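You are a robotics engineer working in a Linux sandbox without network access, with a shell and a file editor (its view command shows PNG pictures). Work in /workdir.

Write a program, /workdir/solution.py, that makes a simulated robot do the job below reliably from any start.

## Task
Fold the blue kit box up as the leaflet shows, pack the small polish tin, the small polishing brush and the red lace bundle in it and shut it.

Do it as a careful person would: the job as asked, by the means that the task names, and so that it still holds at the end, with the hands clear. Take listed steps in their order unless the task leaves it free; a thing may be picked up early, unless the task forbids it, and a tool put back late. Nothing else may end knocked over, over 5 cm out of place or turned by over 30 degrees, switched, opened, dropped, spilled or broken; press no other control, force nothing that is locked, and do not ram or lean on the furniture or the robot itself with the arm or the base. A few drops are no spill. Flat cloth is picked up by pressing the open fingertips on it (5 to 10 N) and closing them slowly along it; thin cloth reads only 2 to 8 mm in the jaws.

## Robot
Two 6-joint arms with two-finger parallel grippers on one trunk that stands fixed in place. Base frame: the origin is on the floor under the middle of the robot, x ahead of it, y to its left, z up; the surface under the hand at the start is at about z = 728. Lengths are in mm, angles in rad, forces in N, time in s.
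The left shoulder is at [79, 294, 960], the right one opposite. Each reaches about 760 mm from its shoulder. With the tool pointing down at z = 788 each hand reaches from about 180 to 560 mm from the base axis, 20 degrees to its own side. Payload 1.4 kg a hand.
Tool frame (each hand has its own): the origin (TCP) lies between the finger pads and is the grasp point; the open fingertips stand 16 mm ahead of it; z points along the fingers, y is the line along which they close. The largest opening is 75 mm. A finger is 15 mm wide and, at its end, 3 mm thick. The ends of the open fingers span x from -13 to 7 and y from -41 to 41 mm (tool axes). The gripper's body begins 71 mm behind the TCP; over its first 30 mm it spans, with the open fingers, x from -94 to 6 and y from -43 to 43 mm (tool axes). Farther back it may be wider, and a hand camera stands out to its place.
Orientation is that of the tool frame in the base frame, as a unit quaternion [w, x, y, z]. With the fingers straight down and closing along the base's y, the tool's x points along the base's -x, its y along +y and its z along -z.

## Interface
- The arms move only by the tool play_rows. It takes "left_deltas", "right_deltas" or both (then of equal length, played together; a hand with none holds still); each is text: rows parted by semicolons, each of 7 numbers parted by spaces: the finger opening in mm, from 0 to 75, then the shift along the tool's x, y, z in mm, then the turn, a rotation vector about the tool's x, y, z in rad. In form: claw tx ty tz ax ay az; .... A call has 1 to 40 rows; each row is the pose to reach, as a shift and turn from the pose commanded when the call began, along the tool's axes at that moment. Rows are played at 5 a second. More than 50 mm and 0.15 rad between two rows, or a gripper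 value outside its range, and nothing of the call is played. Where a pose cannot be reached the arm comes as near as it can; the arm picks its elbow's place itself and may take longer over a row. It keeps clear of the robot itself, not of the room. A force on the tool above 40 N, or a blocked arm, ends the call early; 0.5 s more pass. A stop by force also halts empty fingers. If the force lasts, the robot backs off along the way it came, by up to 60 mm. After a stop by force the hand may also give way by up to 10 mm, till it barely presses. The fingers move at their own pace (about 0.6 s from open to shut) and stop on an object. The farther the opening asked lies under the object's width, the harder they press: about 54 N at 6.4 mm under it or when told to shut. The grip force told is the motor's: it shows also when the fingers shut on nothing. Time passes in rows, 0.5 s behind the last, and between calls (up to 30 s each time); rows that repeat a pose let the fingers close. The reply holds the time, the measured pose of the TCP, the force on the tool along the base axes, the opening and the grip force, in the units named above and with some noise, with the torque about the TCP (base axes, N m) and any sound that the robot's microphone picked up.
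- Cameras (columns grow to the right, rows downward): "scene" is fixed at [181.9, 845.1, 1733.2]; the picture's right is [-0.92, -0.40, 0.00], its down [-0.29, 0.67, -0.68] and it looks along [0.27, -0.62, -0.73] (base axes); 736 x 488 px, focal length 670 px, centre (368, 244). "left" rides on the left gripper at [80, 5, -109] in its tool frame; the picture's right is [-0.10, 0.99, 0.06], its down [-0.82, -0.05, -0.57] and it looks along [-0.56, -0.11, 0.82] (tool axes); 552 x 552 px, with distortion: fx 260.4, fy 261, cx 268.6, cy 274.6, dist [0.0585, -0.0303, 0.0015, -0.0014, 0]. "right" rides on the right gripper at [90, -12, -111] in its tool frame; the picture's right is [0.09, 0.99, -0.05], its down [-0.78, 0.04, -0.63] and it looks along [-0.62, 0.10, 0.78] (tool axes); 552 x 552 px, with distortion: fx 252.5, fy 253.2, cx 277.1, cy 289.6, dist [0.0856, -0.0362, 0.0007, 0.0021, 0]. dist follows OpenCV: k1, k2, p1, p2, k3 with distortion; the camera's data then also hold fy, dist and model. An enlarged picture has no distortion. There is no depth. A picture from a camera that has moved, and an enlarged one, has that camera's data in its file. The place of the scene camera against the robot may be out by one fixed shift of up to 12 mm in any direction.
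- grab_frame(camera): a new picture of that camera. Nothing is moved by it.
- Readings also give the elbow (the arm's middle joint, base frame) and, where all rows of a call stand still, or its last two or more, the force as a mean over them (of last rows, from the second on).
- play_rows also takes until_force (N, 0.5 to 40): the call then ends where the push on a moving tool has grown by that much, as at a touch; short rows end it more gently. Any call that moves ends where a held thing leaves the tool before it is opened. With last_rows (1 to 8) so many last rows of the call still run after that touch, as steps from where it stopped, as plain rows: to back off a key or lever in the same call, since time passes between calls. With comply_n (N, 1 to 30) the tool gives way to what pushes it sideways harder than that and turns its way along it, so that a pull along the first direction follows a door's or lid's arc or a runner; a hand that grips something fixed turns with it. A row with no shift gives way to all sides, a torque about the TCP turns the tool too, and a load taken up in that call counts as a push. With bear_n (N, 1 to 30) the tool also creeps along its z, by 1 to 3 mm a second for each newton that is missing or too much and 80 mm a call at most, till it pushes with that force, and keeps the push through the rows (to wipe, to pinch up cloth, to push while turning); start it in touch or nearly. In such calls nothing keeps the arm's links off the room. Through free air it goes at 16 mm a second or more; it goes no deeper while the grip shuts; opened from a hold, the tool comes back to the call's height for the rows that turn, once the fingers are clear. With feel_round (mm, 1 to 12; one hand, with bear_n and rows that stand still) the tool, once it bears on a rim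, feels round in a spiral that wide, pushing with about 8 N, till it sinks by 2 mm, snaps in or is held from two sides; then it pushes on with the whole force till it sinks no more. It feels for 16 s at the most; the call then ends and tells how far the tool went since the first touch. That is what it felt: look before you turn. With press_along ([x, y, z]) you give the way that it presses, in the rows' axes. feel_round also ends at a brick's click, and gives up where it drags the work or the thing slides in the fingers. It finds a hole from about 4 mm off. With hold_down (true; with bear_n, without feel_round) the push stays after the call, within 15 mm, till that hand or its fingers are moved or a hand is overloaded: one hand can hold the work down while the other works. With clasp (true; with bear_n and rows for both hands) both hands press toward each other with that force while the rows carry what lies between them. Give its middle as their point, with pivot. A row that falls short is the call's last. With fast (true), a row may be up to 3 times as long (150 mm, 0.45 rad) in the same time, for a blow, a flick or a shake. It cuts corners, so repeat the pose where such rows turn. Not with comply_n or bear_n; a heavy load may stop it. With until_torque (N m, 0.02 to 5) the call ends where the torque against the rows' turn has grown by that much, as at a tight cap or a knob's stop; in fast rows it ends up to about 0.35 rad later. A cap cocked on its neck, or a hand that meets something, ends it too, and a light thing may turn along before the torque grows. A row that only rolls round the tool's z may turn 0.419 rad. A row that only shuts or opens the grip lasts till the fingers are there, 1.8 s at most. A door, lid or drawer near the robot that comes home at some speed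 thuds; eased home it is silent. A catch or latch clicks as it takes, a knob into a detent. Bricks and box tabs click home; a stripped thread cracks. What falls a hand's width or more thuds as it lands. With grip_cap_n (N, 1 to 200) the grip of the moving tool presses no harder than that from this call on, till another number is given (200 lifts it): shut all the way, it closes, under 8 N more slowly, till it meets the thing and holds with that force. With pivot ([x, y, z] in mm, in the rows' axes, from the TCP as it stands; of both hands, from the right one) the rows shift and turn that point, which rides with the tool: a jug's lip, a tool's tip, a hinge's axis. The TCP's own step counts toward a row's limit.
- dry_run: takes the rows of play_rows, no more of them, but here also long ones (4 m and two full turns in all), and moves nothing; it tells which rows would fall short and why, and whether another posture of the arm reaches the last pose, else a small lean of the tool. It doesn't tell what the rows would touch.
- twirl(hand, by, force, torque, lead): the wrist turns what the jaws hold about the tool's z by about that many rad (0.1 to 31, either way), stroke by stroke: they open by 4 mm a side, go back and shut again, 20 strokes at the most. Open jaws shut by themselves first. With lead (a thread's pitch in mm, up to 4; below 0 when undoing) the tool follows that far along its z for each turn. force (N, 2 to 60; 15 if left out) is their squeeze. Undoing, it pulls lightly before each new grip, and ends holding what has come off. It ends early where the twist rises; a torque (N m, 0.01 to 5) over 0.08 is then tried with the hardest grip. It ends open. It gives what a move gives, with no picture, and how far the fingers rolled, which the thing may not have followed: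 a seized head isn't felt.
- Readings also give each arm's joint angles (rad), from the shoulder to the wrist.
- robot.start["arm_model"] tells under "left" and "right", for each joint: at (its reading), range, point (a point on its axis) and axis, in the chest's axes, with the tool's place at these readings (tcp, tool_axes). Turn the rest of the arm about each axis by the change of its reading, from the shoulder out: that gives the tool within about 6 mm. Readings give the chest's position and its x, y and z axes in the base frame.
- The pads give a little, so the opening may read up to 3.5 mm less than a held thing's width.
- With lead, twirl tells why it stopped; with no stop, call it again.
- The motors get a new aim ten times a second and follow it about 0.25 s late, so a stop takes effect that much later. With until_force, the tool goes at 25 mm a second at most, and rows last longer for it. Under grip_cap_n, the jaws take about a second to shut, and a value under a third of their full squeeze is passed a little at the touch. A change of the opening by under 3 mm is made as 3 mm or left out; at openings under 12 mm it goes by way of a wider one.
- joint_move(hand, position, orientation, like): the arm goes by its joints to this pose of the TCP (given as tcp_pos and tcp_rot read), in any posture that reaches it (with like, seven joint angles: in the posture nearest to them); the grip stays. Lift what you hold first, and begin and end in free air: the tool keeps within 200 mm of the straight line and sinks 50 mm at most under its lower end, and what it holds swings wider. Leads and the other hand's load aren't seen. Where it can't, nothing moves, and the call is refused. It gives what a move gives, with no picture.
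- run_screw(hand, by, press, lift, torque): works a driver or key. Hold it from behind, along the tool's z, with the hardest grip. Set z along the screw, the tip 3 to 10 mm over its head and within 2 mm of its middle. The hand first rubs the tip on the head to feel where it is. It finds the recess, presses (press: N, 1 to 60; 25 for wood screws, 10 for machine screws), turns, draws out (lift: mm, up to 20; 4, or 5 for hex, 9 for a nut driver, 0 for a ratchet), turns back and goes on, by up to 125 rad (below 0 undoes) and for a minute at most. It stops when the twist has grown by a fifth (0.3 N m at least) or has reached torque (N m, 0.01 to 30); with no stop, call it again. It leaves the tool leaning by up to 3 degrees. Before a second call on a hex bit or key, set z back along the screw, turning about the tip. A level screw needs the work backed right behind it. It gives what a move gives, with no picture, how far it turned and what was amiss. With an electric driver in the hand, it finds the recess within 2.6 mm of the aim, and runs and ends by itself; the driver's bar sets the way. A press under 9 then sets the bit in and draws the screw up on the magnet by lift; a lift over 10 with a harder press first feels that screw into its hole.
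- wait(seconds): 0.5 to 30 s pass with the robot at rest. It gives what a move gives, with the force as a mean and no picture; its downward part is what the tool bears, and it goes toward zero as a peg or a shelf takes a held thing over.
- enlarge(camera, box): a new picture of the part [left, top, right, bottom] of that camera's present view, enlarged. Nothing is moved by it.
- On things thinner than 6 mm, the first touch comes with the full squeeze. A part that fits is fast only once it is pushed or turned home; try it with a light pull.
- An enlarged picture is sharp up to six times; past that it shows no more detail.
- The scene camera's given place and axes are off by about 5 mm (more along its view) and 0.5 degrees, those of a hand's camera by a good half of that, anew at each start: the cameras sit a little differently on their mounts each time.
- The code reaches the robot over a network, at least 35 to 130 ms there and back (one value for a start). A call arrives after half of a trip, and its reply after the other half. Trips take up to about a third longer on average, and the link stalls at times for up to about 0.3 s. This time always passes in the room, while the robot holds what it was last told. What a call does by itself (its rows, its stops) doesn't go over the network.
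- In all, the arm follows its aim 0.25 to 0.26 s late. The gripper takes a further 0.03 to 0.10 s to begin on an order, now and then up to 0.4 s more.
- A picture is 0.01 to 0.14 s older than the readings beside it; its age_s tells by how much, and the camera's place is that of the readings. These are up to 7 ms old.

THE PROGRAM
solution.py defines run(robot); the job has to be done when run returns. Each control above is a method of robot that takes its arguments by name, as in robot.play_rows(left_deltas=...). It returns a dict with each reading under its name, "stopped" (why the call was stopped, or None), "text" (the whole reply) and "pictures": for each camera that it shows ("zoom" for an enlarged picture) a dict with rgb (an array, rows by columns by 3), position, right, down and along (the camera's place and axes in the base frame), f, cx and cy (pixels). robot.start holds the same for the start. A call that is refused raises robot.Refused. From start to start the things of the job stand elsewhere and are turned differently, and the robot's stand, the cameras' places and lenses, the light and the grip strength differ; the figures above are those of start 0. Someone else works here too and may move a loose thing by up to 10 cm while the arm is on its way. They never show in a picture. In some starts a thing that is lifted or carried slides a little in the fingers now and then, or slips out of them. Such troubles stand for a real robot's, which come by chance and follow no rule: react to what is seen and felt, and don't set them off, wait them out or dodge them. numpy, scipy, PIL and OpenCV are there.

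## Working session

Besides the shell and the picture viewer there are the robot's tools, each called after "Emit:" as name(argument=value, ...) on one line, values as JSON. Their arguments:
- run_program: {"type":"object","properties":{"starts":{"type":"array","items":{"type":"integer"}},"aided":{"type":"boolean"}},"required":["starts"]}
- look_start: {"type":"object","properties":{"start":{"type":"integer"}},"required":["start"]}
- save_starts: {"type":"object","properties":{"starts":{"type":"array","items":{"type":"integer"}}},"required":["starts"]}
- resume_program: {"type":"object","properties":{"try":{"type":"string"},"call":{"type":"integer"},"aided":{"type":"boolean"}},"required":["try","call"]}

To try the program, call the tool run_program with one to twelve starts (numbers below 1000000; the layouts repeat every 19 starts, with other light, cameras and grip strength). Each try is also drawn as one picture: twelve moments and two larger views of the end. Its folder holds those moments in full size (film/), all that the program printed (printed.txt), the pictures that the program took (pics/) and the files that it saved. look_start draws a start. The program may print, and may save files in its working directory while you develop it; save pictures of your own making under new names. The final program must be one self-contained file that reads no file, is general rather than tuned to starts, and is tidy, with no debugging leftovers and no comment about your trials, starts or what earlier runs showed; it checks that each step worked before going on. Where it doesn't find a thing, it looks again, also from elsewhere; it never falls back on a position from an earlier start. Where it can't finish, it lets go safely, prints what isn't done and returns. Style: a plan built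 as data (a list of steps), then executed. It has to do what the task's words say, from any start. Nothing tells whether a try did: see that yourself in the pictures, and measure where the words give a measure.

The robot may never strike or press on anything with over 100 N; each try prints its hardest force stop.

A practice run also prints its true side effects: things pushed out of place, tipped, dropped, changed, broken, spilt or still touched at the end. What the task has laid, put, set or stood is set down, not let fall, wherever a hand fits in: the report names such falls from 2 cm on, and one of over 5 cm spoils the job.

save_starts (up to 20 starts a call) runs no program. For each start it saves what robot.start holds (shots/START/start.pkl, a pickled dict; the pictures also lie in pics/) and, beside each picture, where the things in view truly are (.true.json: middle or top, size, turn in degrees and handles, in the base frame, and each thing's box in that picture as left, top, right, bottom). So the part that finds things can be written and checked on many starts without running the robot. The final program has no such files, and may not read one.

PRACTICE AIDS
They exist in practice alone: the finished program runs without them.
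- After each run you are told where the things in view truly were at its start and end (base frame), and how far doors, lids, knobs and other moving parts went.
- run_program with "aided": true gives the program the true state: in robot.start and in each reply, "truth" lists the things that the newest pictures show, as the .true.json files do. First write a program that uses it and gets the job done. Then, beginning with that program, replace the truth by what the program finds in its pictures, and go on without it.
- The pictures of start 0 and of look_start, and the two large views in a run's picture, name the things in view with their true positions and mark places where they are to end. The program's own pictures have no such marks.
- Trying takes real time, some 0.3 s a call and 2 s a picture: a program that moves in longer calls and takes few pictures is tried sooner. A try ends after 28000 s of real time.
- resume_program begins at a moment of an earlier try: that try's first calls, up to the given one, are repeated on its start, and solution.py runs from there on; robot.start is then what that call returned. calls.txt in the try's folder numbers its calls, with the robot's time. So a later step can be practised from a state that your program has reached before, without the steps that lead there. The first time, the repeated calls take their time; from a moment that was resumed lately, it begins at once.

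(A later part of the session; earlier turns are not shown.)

Emit:
run_program(starts=[69,65,75,38,40,41,61,70], aided=true)

```text
start 69: the program ran to its end; ended at 1291 s after 584 calls; force stops 0; side effects: none; picture: runs/074_start69/film.png
truly, at the start (base frame, mm): blue kit box middle [472.0, 213.0, 732.0], turned 98.0 degrees; small polish tin middle [265.0, 370.0, 740.0], turned 9.0 degrees; blue kit box inside top [470.0, 212.0, 733.0], turned 98.0 degrees; small polishing brush middle [424.0, -132.0, 741.0], turned 9.0 degrees; red lace bundle middle [535.0, 427.0, 739.0], turned -36.0 degrees; blue kit box left lid wing middle [313.0, 81.0, 732.0], turned to 0.0 degrees (shut 90.0, open 0.0); blue kit box right lid wing middle [283.0, 296.0, 732.0], turned to 0.0 degrees (shut 90.0, open 0.0); blue kit box right back ear middle [368.0, 318.0, 732.0], turned to 0.0 degrees (shut 90.0, open 0.0); blue kit box left back ear middle [401.0, 83.0, 732.0], turned to 0.0 degrees (shut 90.0, open 0.0); blue kit box lid flap middle [222.0, 178.0, 732.0], turned to 0.0 degrees (shut 90.0, open 0.0); blue kit box lid middle [301.0, 189.0, 732.0], turned to -0.0 degrees (shut 90.0, open 0.0); blue kit box right side middle [456.0, 331.0, 732.0], turned to 0.0 degrees (shut 90.0, open 0.0); blue kit box back wall middle [384.0, 200.0, 732.0], turned to -0.0 degrees (shut 90.0, open 0.0); blue kit box left side middle [489.0, 95.0, 732.0], turned to 0.0 degrees (shut 90.0, open 0.0); blue kit box right front ear middle [547.0, 343.0, 732.0], turned to -0.0 degrees (shut 90.0, open 0.0); blue kit box left front ear middle [579.0, 107.0, 732.0], turned to -0.0 degrees (shut 90.0, open 0.0)
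truly, at the end (base frame, mm): blue kit box middle [388.0, 7.0, 732.0], turned -89.0 degrees; blue kit box right lid wing middle [395.0, -84.0, 759.0], turned to 92.4 degrees (shut 90.0, open 0.0); blue kit box right side middle [390.0, -90.0, 755.0], turned to 89.3 degrees (shut 90.0, open 0.0); blue kit box left lid wing middle [391.0, 96.0, 760.0], turned to 98.8 degrees (shut 90.0, open 0.0); blue kit box left side middle [387.0, 104.0, 755.0], turned to 89.3 degrees (shut 90.0, open 0.0); blue kit box right front ear middle [326.0, -63.0, 755.0], turned to 89.6 degrees (shut 90.0, open 0.0); blue kit box left front ear middle [324.0, 74.0, 755.0], turned to 89.6 degrees (shut 90.0, open 0.0); blue kit box lid middle [395.0, 7.0, 776.0], turned to 93.4 degrees (shut 90.0, open 0.0); blue kit box wall top middle [325.0, 6.0, 777.0], turned to 87.4 degrees (shut 90.0, open 0.0); blue kit box lid flap middle [333.0, 6.0, 757.0], turned to 86.1 degrees (shut 90.0, open 0.0); blue kit box inner wall middle [329.0, 6.0, 755.0], turned to 91.7 degrees (shut 90.0, open 0.0); blue kit box front wall middle [322.0, 6.0, 755.0], turned to 89.3 degrees (shut 90.0, open 0.0); blue kit box back wall middle [456.0, 8.0, 755.0], turned to 87.3 degrees (shut 90.0, open 0.0); shaped foam pad middle [464.0, -251.0, 735.0], turned 33.0 degrees; small white sole middle [519.0, -337.0, 735.0], turned 22.0 degrees; box leaflet middle [811.0, 172.0, 863.0], turned -85.0 degrees
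truly, parts that move: blue kit box left lid wing turns from 90 (shut) to 0 (open) degrees: 0 at the start, 0 to 172 on the way, 98.8 at the end; blue kit box right lid wing turns from 90 (shut) to 0 (open) degrees: 0 at the start, 0 to 163 on the way, 92.4 at the end; blue kit box right back ear turns from 90 (shut) to 0 (open) degrees: 0 at the start, -21 to 158.8 on the way, 89.4 at the end; blue kit box left back ear turns from 90 (shut) to 0 (open) degrees: 0 at the start, -28 to 155.7 on the way, 89.3 at the end; blue kit box lid flap turns from 90 (shut) to 0 (open) degrees: 0 at the start, 0 to 125.4 on the way, 86.1 at the end; blue kit box lid turns from 90 (shut) to 0 (open) degrees: -0 at the start, -1.8 to 93.4 on the way, 93.4 at the end; blue kit box right side turns from 90 (shut) to 0 (open) degrees: 0 at the start, 0 to 143.6 on the way, 89.3 at the end; blue kit box back wall turns from 90 (shut) to 0 (open) degrees: -0 at the start, -0.4 to 90.6 on the way, 87.3 at the end
The box is folded, packed and shut.

start 65: the program ran to its end; ended at 1144 s after 505 calls; force stops 0; side effects: none; picture: runs/074_start65/film.png
truly, at the start (base frame, mm): blue kit box middle [427.0, 87.0, 726.0], turned -120.0 degrees; small polish tin middle [458.0, 282.0, 734.0], turned 156.0 degrees; blue kit box inside top [428.0, 86.0, 727.0], turned -120.0 degrees; small polishing brush middle [325.0, 318.0, 735.0], turned -53.0 degrees; red lace bundle middle [453.0, -207.0, 733.0], turned -102.0 degrees; blue kit box left front ear middle [407.0, 236.0, 726.0], turned to -0.0 degrees (shut 90.0, open 0.0); blue kit box inner wall middle [305.0, 157.0, 726.0], turned to 0.0 degrees (shut 90.0, open 0.0); blue kit box wall top middle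 [327.0, 144.0, 726.0], turned to -0.0 degrees (shut 90.0, open 0.0); blue kit box right side middle [368.0, -16.0, 726.0], turned to 0.0 degrees (shut 90.0, open 0.0); blue kit box front wall middle [350.0, 131.0, 726.0], turned to -0.0 degrees (shut 90.0, open 0.0); blue kit box left side middle [486.0, 190.0, 726.0], turned to 0.0 degrees (shut 90.0, open 0.0); blue kit box right front ear middle [288.0, 29.0, 726.0], turned to -0.0 degrees (shut 90.0, open 0.0); blue kit box right back ear middle [445.0, -60.0, 726.0], turned to 0.0 degrees (shut 90.0, open 0.0); blue kit box right lid wing middle [525.0, -95.0, 726.0], turned to 0.0 degrees (shut 90.0, open 0.0); blue kit box left back ear middle [563.0, 146.0, 726.0], turned to 0.0 degrees (shut 90.0, open 0.0); blue kit box back wall middle [504.0, 42.0, 726.0], turned to -0.0 degrees (shut 90.0, open 0.0)
truly, at the end (base frame, mm): blue kit box middle [400.0, 9.0, 726.0], turned -91.0 degrees; blue kit box inside top [402.0, 9.0, 727.0], turned -91.0 degrees; blue kit box right side middle [398.0, -87.0, 749.0], turned to 89.7 degrees (shut 90.0, open 0.0); blue kit box right lid wing middle [403.0, -82.0, 752.0], turned to 94.7 degrees (shut 90.0, open 0.0); blue kit box left side middle [402.0, 106.0, 749.0], turned to 89.6 degrees (shut 90.0, open 0.0); blue kit box left lid wing middle [407.0, 99.0, 752.0], turned to 98.2 degrees (shut 90.0, open 0.0); blue kit box left front ear middle [338.0, 79.0, 749.0], turned to 89.6 degrees (shut 90.0, open 0.0); blue kit box right front ear middle [335.0, -57.0, 749.0], turned to 89.6 degrees (shut 90.0, open 0.0); blue kit box lid middle [407.0, 9.0, 769.0], turned to 94.7 degrees (shut 90.0, open 0.0); blue kit box wall top middle [336.0, 11.0, 771.0], turned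 to 89.5 degrees (shut 90.0, open 0.0); blue kit box lid flap middle [345.0, 11.0, 748.0], turned to 84.9 degrees (shut 90.0, open 0.0); blue kit box inner wall middle [340.0, 11.0, 749.0], turned to 89.6 degrees (shut 90.0, open 0.0); blue kit box front wall middle [333.0, 11.0, 749.0], turned to 89.3 degrees (shut 90.0, open 0.0); blue kit box back wall middle [468.0, 7.0, 749.0], turned to 87.4 degrees (shut 90.0, open 0.0); shaped foam pad middle [452.0, -323.0, 729.0], turned 28.0 degrees; small white sole middle [439.0, -438.0, 729.0], turned 30.0 degrees
truly, parts that move: blue kit box left front ear turns from 90 (shut) to 0 (open) degrees: -0 at the start, -27.8 to 152.7 on the way, 89.6 at the end; blue kit box inner wall turns from 90 (shut) to 0 (open) degrees: 0 at the start, 0 to 108.6 on the way, 89.6 at the end; blue kit box wall top turns from 90 (shut) to 0 (open) degrees: -0 at the start, -0 to 98.5 on the way, 89.5 at the end; blue kit box right side turns from 90 (shut) to 0 (open) degrees: 0 at the start, 0 to 145.6 on the way, 89.7 at the end; blue kit box front wall turns from 90 (shut) to 0 (open) degrees: -0 at the start, -0 to 90.7 on the way, 89.3 at the end; blue kit box left side turns from 90 (shut) to 0 (open) degrees: 0 at the start, 0 to 146 on the way, 89.6 at the end; blue kit box right front ear turns from 90 (shut) to 0 (open) degrees: -0 at the start, -26.5 to 151.7 on the way, 89.6 at the end; blue kit box right back ear turns from 90 (shut) to 0 (open) degrees: 0 at the start, -26.4 to 155.8 on the way, 89.4 at the end
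The box is folded, packed and shut.

start 75: the program ran to its end; ended at 1324 s after 571 calls; force stops 0; side effects: none; picture: runs/074_start75/film.png
truly, at the start (base frame, mm): blue kit box middle [406.0, 29.0, 732.0], turned 74.0 degrees; small polish tin middle [579.0, 231.0, 740.0], turned 83.0 degrees; blue kit box inside top [404.0, 30.0, 734.0], turned 74.0 degrees; small polishing brush middle [676.0, 299.0, 742.0], turned 105.0 degrees; red lace bundle middle [459.0, -193.0, 740.0], turned -171.0 degrees; blue kit box right back ear middle [354.0, 168.0, 732.0], turned to 0.0 degrees (shut 90.0, open 0.0); blue kit box right lid wing middle [267.0, 183.0, 732.0], turned to 0.0 degrees (shut 90.0, open 0.0); blue kit box right side middle [439.0, 144.0, 732.0], turned to -0.0 degrees (shut 90.0, open 0.0); blue kit box left back ear middle [288.0, -60.0, 732.0], turned to 0.0 degrees (shut 90.0, open 0.0); blue kit box left lid wing middle [207.0, -26.0, 732.0], turned to 0.0 degrees (shut 90.0, open 0.0); blue kit box left side middle [373.0, -85.0, 732.0], turned to 0.0 degrees (shut 90.0, open 0.0); blue kit box back wall middle [320.0, 54.0, 732.0], turned to 0.0 degrees (shut 90.0, open 0.0); blue kit box lid middle [239.0, 77.0, 732.0], turned to -0.0 degrees (shut 90.0, open 0.0); blue kit box right front ear middle [527.0, 118.0, 732.0], turned to -0.0 degrees (shut 90.0, open 0.0); blue kit box lid flap middle [163.0, 100.0, 732.0], turned to -0.0 degrees (shut 90.0, open 0.0); blue kit box left front ear middle [461.0, -111.0, 732.0], turned to 0.0 degrees (shut 90.0, open 0.0)
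truly, at the end (base frame, mm): blue kit box middle [396.0, 5.0, 732.0], turned -90.0 degrees; blue kit box right lid wing middle [401.0, -85.0, 760.0], turned to 97.0 degrees (shut 90.0, open 0.0); blue kit box right side middle [396.0, -91.0, 755.0], turned to 89.7 degrees (shut 90.0, open 0.0); blue kit box left lid wing middle [401.0, 96.0, 760.0], turned to 95.5 degrees (shut 90.0, open 0.0); blue kit box left side middle [396.0, 102.0, 755.0], turned to 89.3 degrees (shut 90.0, open 0.0); blue kit box left front ear middle [333.0, 73.0, 755.0], turned to 89.6 degrees (shut 90.0, open 0.0); blue kit box lid middle [403.0, 5.0, 776.0], turned to 93.4 degrees (shut 90.0, open 0.0); blue kit box wall top middle [333.0, 5.0, 777.0], turned to 88.9 degrees (shut 90.0, open 0.0); blue kit box lid flap middle [341.0, 5.0, 757.0], turned to 86.2 degrees (shut 90.0, open 0.0); blue kit box front wall middle [329.0, 5.0, 755.0], turned to 89.3 degrees (shut 90.0, open 0.0); blue kit box back wall middle [464.0, 5.0, 755.0], turned to 87.3 degrees (shut 90.0, open 0.0); shaped foam pad middle [434.0, -298.0, 736.0], turned 3.0 degrees; small white sole middle [435.0, -421.0, 736.0], turned -5.0 degrees; box leaflet middle [826.0, -37.0, 863.0], turned -92.0 degrees
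truly, parts that move: blue kit box right back ear turns from 90 (shut) to 0 (open) degrees: 0 at the start, -27.9 to 157 on the way, 89.4 at the end; blue kit box right lid wing turns from 90 (shut) to 0 (open) degrees: 0 at the start, 0 to 168.3 on the way, 97 at the end; blue kit box right side turns from 90 (shut) to 0 (open) degrees: -0 at the start, -0 to 146.5 on the way, 89.7 at the end; blue kit box left back ear turns from 90 (shut) to 0 (open) degrees: 0 at the start, -27.9 to 156.7 on the way, 89.3 at the end; blue kit box left lid wing turns from 90 (shut) to 0 (open) degrees: 0 at the start, 0 to 166.6 on the way, 95.5 at the end; blue kit box left side turns from 90 (shut) to 0 (open) degrees: 0 at the start, 0 to 146.4 on the way, 89.3 at the end; blue kit box back wall turns from 90 (shut) to 0 (open) degrees: 0 at the start, -0.3 to 90.6 on the way, 87.3 at the end; blue kit box lid turns from 90 (shut) to 0 (open) degrees: -0 at the start, -1.5 to 93.4 on the way, 93.4 at the end
The box is folded, packed and shut.

start 38: the program ran to its end; ended at 1156 s after 516 calls; force stops 0; side effects: none; picture: runs/074_start38/film.png
truly, at the start (base frame, mm): blue kit box middle [490.0, 49.0, 730.0], turned -58.0 degrees; small polish tin middle [587.0, 336.0, 738.0], turned 116.0 degrees; blue kit box inside top [491.0, 50.0, 731.0], turned -58.0 degrees; small polishing brush middle [352.0, -152.0, 739.0], turned -122.0 degrees; red lace bundle middle [429.0, 255.0, 737.0], turned 124.0 degrees; blue kit box left side middle [426.0, 150.0, 730.0], turned to 0.0 degrees (shut 90.0, open 0.0); blue kit box left front ear middle [348.0, 100.0, 730.0], turned to -0.0 degrees (shut 90.0, open 0.0); blue kit box inner wall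 middle [371.0, -26.0, 730.0], turned to 0.0 degrees (shut 90.0, open 0.0); blue kit box wall top middle [393.0, -13.0, 730.0], turned to -0.0 degrees (shut 90.0, open 0.0); blue kit box left back ear middle [501.0, 197.0, 730.0], turned to 0.0 degrees (shut 90.0, open 0.0); blue kit box front wall middle [414.0, 1.0, 730.0], turned to -0.0 degrees (shut 90.0, open 0.0); blue kit box left lid wing middle [580.0, 235.0, 730.0], turned to 0.0 degrees (shut 90.0, open 0.0); blue kit box right front ear middle [476.0, -100.0, 730.0], turned to -0.0 degrees (shut 90.0, open 0.0); blue kit box back wall middle [565.0, 97.0, 730.0], turned to -0.0 degrees (shut 90.0, open 0.0); blue kit box lid middle [636.0, 142.0, 730.0], turned to -0.0 degrees (shut 90.0, open 0.0); blue kit box right side middle [554.0, -51.0, 730.0], turned to 0.0 degrees (shut 90.0, open 0.0)
truly, at the end (base frame, mm): blue kit box middle [392.0, 2.0, 730.0], turned -93.0 degrees; blue kit box left lid wing middle [401.0, 93.0, 758.0], turned to 89.6 degrees (shut 90.0, open 0.0); blue kit box right lid wing middle [392.0, -88.0, 758.0], turned to 97.7 degrees (shut 90.0, open 0.0); blue kit box left side middle [397.0, 98.0, 752.0], turned to 89.7 degrees (shut 90.0, open 0.0); blue kit box right side middle [387.0, -95.0, 752.0], turned to 89.5 degrees (shut 90.0, open 0.0); blue kit box left front ear middle [332.0, 73.0, 752.0], turned to 89.6 degrees (shut 90.0, open 0.0); blue kit box right front ear middle [325.0, -63.0, 752.0], turned to 89.6 degrees (shut 90.0, open 0.0); blue kit box lid middle [399.0, 1.0, 775.0], turned to 92.5 degrees (shut 90.0, open 0.0); blue kit box wall top middle [328.0, 5.0, 775.0], turned to 89.0 degrees (shut 90.0, open 0.0); blue kit box lid flap middle [337.0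, 4.0, 757.0], turned to 87.0 degrees (shut 90.0, open 0.0); blue kit box front wall middle [325.0, 5.0, 752.0], turned to 89.3 degrees (shut 90.0, open 0.0); blue kit box back wall middle [460.0, -2.0, 752.0], turned to 87.2 degrees (shut 90.0, open 0.0); shaped foam pad middle [496.0, -303.0, 733.0], turned -23.0 degrees; small white sole middle [484.0, -453.0, 733.0], turned 1.0 degrees
truly, parts that move: blue kit box left side turns from 90 (shut) to 0 (open) degrees: 0 at the start, 0 to 144.1 on the way, 89.7 at the end; blue kit box left front ear turns from 90 (shut) to 0 (open) degrees: -0 at the start, -22.2 to 152.2 on the way, 89.6 at the end; blue kit box inner wall turns from 90 (shut) to 0 (open) degrees: 0 at the start, 0 to 108.6 on the way, 90.1 at the end; blue kit box wall top turns from 90 (shut) to 0 (open) degrees: -0 at the start, -0 to 97.9 on the way, 89 at the end; blue kit box left back ear turns from 90 (shut) to 0 (open) degrees: 0 at the start, -22.2 to 155 on the way, 89.4 at the end; blue kit box front wall turns from 90 (shut) to 0 (open) degrees: -0 at the start, -0 to 90.8 on the way, 89.3 at the end; blue kit box left lid wing turns from 90 (shut) to 0 (open) degrees: 0 at the start, 0 to 156.9 on the way, 89.6 at the end; blue kit box right front ear turns from 90 (shut) to 0 (open) degrees: -0 at the start, -27.9 to 152.2 on the way, 89.6 at the end
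The box is folded, packed and shut.

start 40: the program ran to its end; ended at 1263 s after 569 calls; force stops 0; side effects: none; picture: runs/074_start40/film.png
truly, at the start (base frame, mm): blue kit box middle [401.0, -146.0, 736.0], turned -111.0 degrees; small polish tin middle [619.0, -14.0, 744.0], turned 15.0 degrees; blue kit box inside top [403.0, -146.0, 737.0], turned -111.0 degrees; small polishing brush middle [365.0, -393.0, 745.0], turned -65.0 degrees; red lace bundle middle [469.0, 147.0, 743.0], turned 63.0 degrees; blue kit box right side middle [358.0, -257.0, 736.0], turned to 0.0 degrees (shut 90.0, open 0.0); blue kit box right front ear middle [273.0, -223.0, 736.0], turned to -0.0 degrees (shut 90.0, open 0.0); blue kit box right back ear middle [441.0, -288.0, 736.0], turned to 0.0 degrees (shut 90.0, open 0.0); blue kit box front wall middle [318.0, -113.0, 736.0], turned to -0.0 degrees (shut 90.0, open 0.0); blue kit box wall top middle [294.0, -104.0, 736.0], turned to -0.0 degrees (shut 90.0, open 0.0); blue kit box inner wall middle [270.0, -95.0, 736.0], turned to -0.0 degrees (shut 90.0, open 0.0); shaped foam pad middle [386.0, -492.0, 739.0], turned 10.0 degrees; blue kit box back wall middle [485.0, -178.0, 736.0], turned to -0.0 degrees (shut 90.0, open 0.0); blue kit box right lid wing middle [526.0, -310.0, 736.0], turned to 0.0 degrees (shut 90.0, open 0.0); blue kit box lid middle [563.0, -208.0, 736.0], turned to -0.0 degrees (shut 90.0, open 0.0); blue kit box left side middle [444.0, -34.0, 736.0], turned to 0.0 degrees (shut 90.0, open 0.0)
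truly, at the end (base frame, mm): blue kit box middle [396.0, 12.0, 736.0], turned -89.0 degrees; blue kit box left lid wing middle [399.0, 102.0, 763.0], turned to 96.8 degrees (shut 90.0, open 0.0); blue kit box right lid wing middle [401.0, -78.0, 763.0], turned to 96.2 degrees (shut 90.0, open 0.0); blue kit box left side middle [394.0, 108.0, 758.0], turned to 89.7 degrees (shut 90.0, open 0.0); blue kit box right side middle [397.0, -85.0, 758.0], turned to 89.6 degrees (shut 90.0, open 0.0); blue kit box right front ear middle [333.0, -57.0, 758.0], turned to 89.6 degrees (shut 90.0, open 0.0); blue kit box left front ear middle [331.0, 79.0, 758.0], turned to 89.6 degrees (shut 90.0, open 0.0); blue kit box lid middle [403.0, 12.0, 780.0], turned to 93.2 degrees (shut 90.0, open 0.0); blue kit box wall top middle [332.0, 11.0, 781.0], turned to 89.4 degrees (shut 90.0, open 0.0); blue kit box lid flap middle [340.0, 11.0, 761.0], turned to 86.3 degrees (shut 90.0, open 0.0); blue kit box front wall middle [329.0, 11.0, 758.0], turned to 89.3 degrees (shut 90.0, open 0.0); blue kit box back wall middle [463.0, 13.0, 758.0], turned to 87.2 degrees (shut 90.0, open 0.0); shaped foam pad middle [386.0, -492.0, 739.0], turned 10.0 degrees
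truly, parts that move: blue kit box right side turns from 90 (shut) to 0 (open) degrees: 0 at the start, 0 to 144.4 on the way, 89.6 at the end; blue kit box right front ear turns from 90 (shut) to 0 (open) degrees: -0 at the start, -23.2 to 153.5 on the way, 89.6 at the end; blue kit box right back ear turns from 90 (shut) to 0 (open) degrees: 0 at the start, -23.2 to 155.4 on the way, 89.4 at the end; blue kit box front wall turns from 90 (shut) to 0 (open) degrees: -0 at the start, -0.1 to 90.7 on the way, 89.3 at the end; blue kit box wall top turns from 90 (shut) to 0 (open) degrees: -0 at the start, -0 to 98.2 on the way, 89.4 at the end; blue kit box inner wall turns from 90 (shut) to 0 (open) degrees: -0 at the start, -0 to 108.6 on the way, 89.7 at the end; blue kit box back wall turns from 90 (shut) to 0 (open) degrees: -0 at the start, -0.4 to 90.6 on the way, 87.2 at the end; blue kit box right lid wing turns from 90 (shut) to 0 (open) degrees: 0 at the start, 0 to 167.2 on the way, 96.2 at the end
set the lace bundle out of the way: a move was cut short (left hand out of reach, approached as far as the arm can: row 3 (row 3: the arm would meet the other arm; short by 6.0 mm and 0.0 rad))
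set the polish tin out of the way: the polish tin is no longer where it was seen
The box is folded, packed and shut.

start 41: the program ran to its end; ended at 1380 s after 612 calls; force stops 0; side effects: none; picture: runs/074_start41/film.png
truly, at the start (base frame, mm): blue kit box middle [260.0, 155.0, 724.0], turned -75.0 degrees; small polish tin middle [292.0, 358.0, 732.0], turned -107.0 degrees; blue kit box inside top [262.0, 156.0, 725.0], turned -75.0 degrees; small polishing brush middle [301.0, -183.0, 733.0], turned -64.0 degrees; red lace bundle middle [550.0, 427.0, 731.0], turned -175.0 degrees; blue kit box right side middle [292.0, 41.0, 724.0], turned to 0.0 degrees (shut 90.0, open 0.0); blue kit box right front ear middle [203.0, 16.0, 724.0], turned to -0.0 degrees (shut 90.0, open 0.0); blue kit box right back ear middle [377.0, 64.0, 724.0], turned to 0.0 degrees (shut 90.0, open 0.0); blue kit box front wall middle [174.0, 132.0, 724.0], turned to -0.0 degrees (shut 90.0, open 0.0); blue kit box left back ear middle [314.0, 294.0, 724.0], turned to 0.0 degrees (shut 90.0, open 0.0); blue kit box wall top middle [149.0, 125.0, 724.0], turned to -0.0 degrees (shut 90.0, open 0.0); blue kit box back wall middle [346.0, 179.0, 724.0], turned to -0.0 degrees (shut 90.0, open 0.0); blue kit box left lid wing middle [401.0, 307.0, 724.0], turned to 0.0 degrees (shut 90.0, open 0.0); blue kit box inner wall middle [125.0, 118.0, 724.0], turned to -0.0 degrees (shut 90.0, open 0.0); blue kit box left side middle [229.0, 270.0, 724.0], turned to 0.0 degrees (shut 90.0, open 0.0); blue kit box right lid wing middle [459.0, 97.0, 724.0], turned to 0.0 degrees (shut 90.0, open 0.0)
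truly, at the end (base frame, mm): blue kit box middle [342.0, 17.0, 724.0], turned -88.0 degrees; blue kit box inside top [344.0, 17.0, 725.0], turned -88.0 degrees; blue kit box right lid wing middle [350.0, -73.0, 750.0], turned to 96.4 degrees (shut 90.0, open 0.0); blue kit box left lid wing middle [344.0, 106.0, 751.0], turned to 98.9 degrees (shut 90.0, open 0.0); blue kit box right side middle [345.0, -80.0, 746.0], turned to 89.5 degrees (shut 90.0, open 0.0); blue kit box left side middle [339.0, 113.0, 746.0], turned to 89.7 degrees (shut 90.0, open 0.0); blue kit box right front ear middle [281.0, -53.0, 747.0], turned to 89.6 degrees (shut 90.0, open 0.0); blue kit box lid middle [349.0, 17.0, 767.0], turned to 94.2 degrees (shut 90.0, open 0.0); blue kit box wall top middle [279.0, 15.0, 769.0], turned to 89.2 degrees (shut 90.0, open 0.0); blue kit box lid flap middle [287.0, 15.0, 747.0], turned to 85.4 degrees (shut 90.0, open 0.0); blue kit box front wall middle [275.0, 15.0, 746.0], turned to 89.3 degrees (shut 90.0, open 0.0); blue kit box back wall middle [410.0, 19.0, 746.0], turned to 87.3 degrees (shut 90.0, open 0.0); shaped foam pad middle [397.0, -260.0, 727.0], turned 13.0 degrees; small white sole middle [420.0, -374.0, 727.0], turned -10.0 degrees; box leaflet middle [722.0, 249.0, 855.0], turned -85.0 degrees
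truly, parts that move: blue kit box right side turns from 90 (shut) to 0 (open) degrees: 0 at the start, 0 to 145.9 on the way, 89.5 at the end; blue kit box right front ear turns from 90 (shut) to 0 (open) degrees: -0 at the start, -27.6 to 152.3 on the way, 89.6 at the end; blue kit box right back ear turns from 90 (shut) to 0 (open) degrees: 0 at the start, -27.5 to 159 on the way, 89.4 at the end; blue kit box front wall turns from 90 (shut) to 0 (open) degrees: -0 at the start, -0 to 90.7 on the way, 89.3 at the end; blue kit box left back ear turns from 90 (shut) to 0 (open) degrees: 0 at the start, -40 to 157.8 on the way, 89.4 at the end; blue kit box wall top turns from 90 (shut) to 0 (open) degrees: -0 at the start, -0 to 98 on the way, 89.2 at the end; blue kit box back wall turns from 90 (shut) to 0 (open) degrees: -0 at the start, -0.3 to 90.6 on the way, 87.3 at the end; blue kit box left lid wing turns from 90 (shut) to 0 (open) degrees: 0 at the start, 0 to 171.2 on the way, 98.9 at the end
The box is folded, packed and shut.

start 61: the program ran to its end; ended at 1267 s after 580 calls; force stops 0; side effects: none; picture: runs/074_start61/film.png
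truly, at the start (base frame, mm): blue kit box middle [452.0, -37.0, 729.0], turned -163.0 degrees; small polish tin middle [384.0, 229.0, 737.0], turned -152.0 degrees; blue kit box inside top [453.0, -39.0, 731.0], turned -163.0 degrees; small polishing brush middle [500.0, 253.0, 739.0], turned 15.0 degrees; red lace bundle middle [278.0, -240.0, 737.0], turned 34.0 degrees; blue kit box right side middle [338.0, -71.0, 729.0], turned to 0.0 degrees (shut 90.0, open 0.0); blue kit box right back ear middle [364.0, -156.0, 729.0], turned to 0.0 degrees (shut 90.0, open 0.0); blue kit box inner wall middle [412.0, 98.0, 729.0], turned to 0.0 degrees (shut 90.0, open 0.0); blue kit box right front ear middle [312.0, 17.0, 729.0], turned to -0.0 degrees (shut 90.0, open 0.0); blue kit box wall top middle [419.0, 73.0, 729.0], turned to -0.0 degrees (shut 90.0, open 0.0); blue kit box front wall middle [427.0, 49.0, 729.0], turned to -0.0 degrees (shut 90.0, open 0.0); blue kit box right lid wing middle [399.0, -237.0, 729.0], turned to 0.0 degrees (shut 90.0, open 0.0); blue kit box back wall middle [478.0, -122.0, 729.0], turned to -0.0 degrees (shut 90.0, open 0.0); blue kit box lid middle [502.0, -203.0, 729.0], turned to -0.0 degrees (shut 90.0, open 0.0); blue kit box left front ear middle [540.0, 85.0, 729.0], turned to -0.0 degrees (shut 90.0, open 0.0); shaped foam pad middle [382.0, -323.0, 733.0], turned -44.0 degrees
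truly, at the end (base frame, mm): blue kit box middle [398.0, 9.0, 729.0], turned -89.0 degrees; blue kit box inside top [399.0, 10.0, 731.0], turned -89.0 degrees; blue kit box right lid wing middle [404.0, -82.0, 756.0], turned to 91.3 degrees (shut 90.0, open 0.0); blue kit box right side middle [399.0, -87.0, 752.0], turned to 90.0 degrees (shut 90.0, open 0.0); blue kit box left side middle [396.0, 106.0, 752.0], turned to 89.5 degrees (shut 90.0, open 0.0); blue kit box left lid wing middle [401.0, 99.0, 756.0], turned to 99.4 degrees (shut 90.0, open 0.0); blue kit box right front ear middle [335.0, -60.0, 752.0], turned to 89.6 degrees (shut 90.0, open 0.0); blue kit box left front ear middle [333.0, 76.0, 752.0], turned to 89.6 degrees (shut 90.0, open 0.0); blue kit box lid middle [405.0, 10.0, 773.0], turned to 94.4 degrees (shut 90.0, open 0.0); blue kit box wall top middle [334.0, 8.0, 775.0], turned to 87.7 degrees (shut 90.0, open 0.0); blue kit box lid flap middle [342.0, 8.0, 752.0], turned to 85.2 degrees (shut 90.0, open 0.0); blue kit box inner wall middle [338.0, 8.0, 753.0], turned to 91.3 degrees (shut 90.0, open 0.0); blue kit box front wall middle [331.0, 8.0, 752.0], turned to 89.3 degrees (shut 90.0, open 0.0); blue kit box back wall middle [465.0, 11.0, 752.0], turned to 87.3 degrees (shut 90.0, open 0.0); shaped foam pad middle [382.0, -323.0, 733.0], turned -44.0 degrees; box leaflet middle [796.0, 109.0, 861.0], turned -92.0 degrees
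truly, parts that move: blue kit box right side turns from 90 (shut) to 0 (open) degrees: 0 at the start, 0 to 146.6 on the way, 90 at the end; blue kit box right back ear turns from 90 (shut) to 0 (open) degrees: 0 at the start, -27.9 to 159.1 on the way, 89.7 at the end; blue kit box inner wall turns from 90 (shut) to 0 (open) degrees: 0 at the start, 0 to 106.1 on the way, 91.3 at the end; blue kit box right front ear turns from 90 (shut) to 0 (open) degrees: -0 at the start, -27.9 to 153.9 on the way, 89.6 at the end; blue kit box wall top turns from 90 (shut) to 0 (open) degrees: -0 at the start, -0 to 98.6 on the way, 87.7 at the end; blue kit box front wall turns from 90 (shut) to 0 (open) degrees: -0 at the start, -0 to 90.8 on the way, 89.3 at the end; blue kit box right lid wing turns from 90 (shut) to 0 (open) degrees: 0 at the start, 0 to 157.4 on the way, 91.3 at the end; blue kit box back wall turns from 90 (shut) to 0 (open) degrees: -0 at the start, -0.3 to 90.6 on the way, 87.3 at the end
fold the right side up: the fingers slipped off the edge
fold the right side up: the right side stands at 11 degrees
fold the left side up: the fingers slipped off the edge
fold the left side up: the left side stands at 11 degrees
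The box is folded, packed and shut.

start 70: the program ran to its end; ended at 1186 s after 531 calls; force stops 0; side effects: none; picture: runs/074_start70/film.png
truly, at the start (base frame, mm): blue kit box middle [421.0, 99.0, 728.0], turned -144.0 degrees; small polish tin middle [624.0, 235.0, 736.0], turned -142.0 degrees; blue kit box inside top [422.0, 98.0, 729.0], turned -144.0 degrees; small polishing brush middle [331.0, -139.0, 737.0], turned -26.0 degrees; red lace bundle middle [494.0, 296.0, 735.0], turned 109.0 degrees; blue kit box right side middle [324.0, 29.0, 728.0], turned to 0.0 degrees (shut 90.0, open 0.0); blue kit box right back ear middle [377.0, -43.0, 728.0], turned to 0.0 degrees (shut 90.0, open 0.0); blue kit box right front ear middle [270.0, 103.0, 728.0], turned to -0.0 degrees (shut 90.0, open 0.0); blue kit box left front ear middle [462.0, 244.0, 728.0], turned to -0.0 degrees (shut 90.0, open 0.0); blue kit box inner wall middle [337.0, 213.0, 728.0], turned to 0.0 degrees (shut 90.0, open 0.0); blue kit box wall top middle [352.0, 192.0, 728.0], turned to -0.0 degrees (shut 90.0, open 0.0); blue kit box front wall middle [368.0, 171.0, 728.0], turned to -0.0 degrees (shut 90.0, open 0.0); blue kit box right lid wing middle [437.0, -107.0, 728.0], turned to 0.0 degrees (shut 90.0, open 0.0); blue kit box back wall middle [473.0, 27.0, 728.0], turned to -0.0 degrees (shut 90.0, open 0.0); blue kit box left side middle [517.0, 170.0, 728.0], turned to 0.0 degrees (shut 90.0, open 0.0); blue kit box lid middle [523.0, -40.0, 728.0], turned to -0.0 degrees (shut 90.0, open 0.0)
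truly, at the end (base frame, mm): blue kit box middle [388.0, 17.0, 728.0], turned -87.0 degrees; blue kit box inside top [389.0, 17.0, 729.0], turned -87.0 degrees; blue kit box right side middle [393.0, -80.0, 751.0], turned to 90.0 degrees (shut 90.0, open 0.0); blue kit box right lid wing middle [398.0, -74.0, 754.0], turned to 93.2 degrees (shut 90.0, open 0.0); blue kit box left side middle [383.0, 113.0, 751.0], turned to 89.6 degrees (shut 90.0, open 0.0); blue kit box left lid wing middle [388.0, 108.0, 754.0], turned to 92.9 degrees (shut 90.0, open 0.0); blue kit box left front ear middle [321.0, 81.0, 751.0], turned to 89.6 degrees (shut 90.0, open 0.0); blue kit box lid middle [395.0, 17.0, 770.0], turned to 95.0 degrees (shut 90.0, open 0.0); blue kit box wall top middle [324.0, 13.0, 773.0], turned to 89.7 degrees (shut 90.0, open 0.0); blue kit box lid flap middle [333.0, 14.0, 750.0], turned to 84.6 degrees (shut 90.0, open 0.0); blue kit box front wall middle [321.0, 13.0, 751.0], turned to 89.3 degrees (shut 90.0, open 0.0); blue kit box back wall middle [455.0, 20.0, 751.0], turned to 87.4 degrees (shut 90.0, open 0.0); shaped foam pad middle [469.0, -333.0, 731.0], turned -12.0 degrees; box leaflet middle [778.0, 75.0, 859.0], turned -91.0 degrees
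truly, parts that move: blue kit box right side turns from 90 (shut) to 0 (open) degrees: 0 at the start, 0 to 145.8 on the way, 90 at the end; blue kit box right back ear turns from 90 (shut) to 0 (open) degrees: 0 at the start, -27.2 to 159.9 on the way, 89.4 at the end; blue kit box right front ear turns from 90 (shut) to 0 (open) degrees: -0 at the start, -27.2 to 153.4 on the way, 89.6 at the end; blue kit box left front ear turns from 90 (shut) to 0 (open) degrees: -0 at the start, -27.9 to 150.5 on the way, 89.6 at the end; blue kit box inner wall turns from 90 (shut) to 0 (open) degrees: 0 at the start, 0 to 108.4 on the way, 89.4 at the end; blue kit box wall top turns from 90 (shut) to 0 (open) degrees: -0 at the start, -0 to 98.6 on the way, 89.7 at the end; blue kit box front wall turns from 90 (shut) to 0 (open) degrees: -0 at the start, -0 to 90.7 on the way, 89.3 at the end; blue kit box right lid wing turns from 90 (shut) to 0 (open) degrees: 0 at the start, 0 to 161.8 on the way, 93.2 at the end
The box is folded, packed and shut.
```

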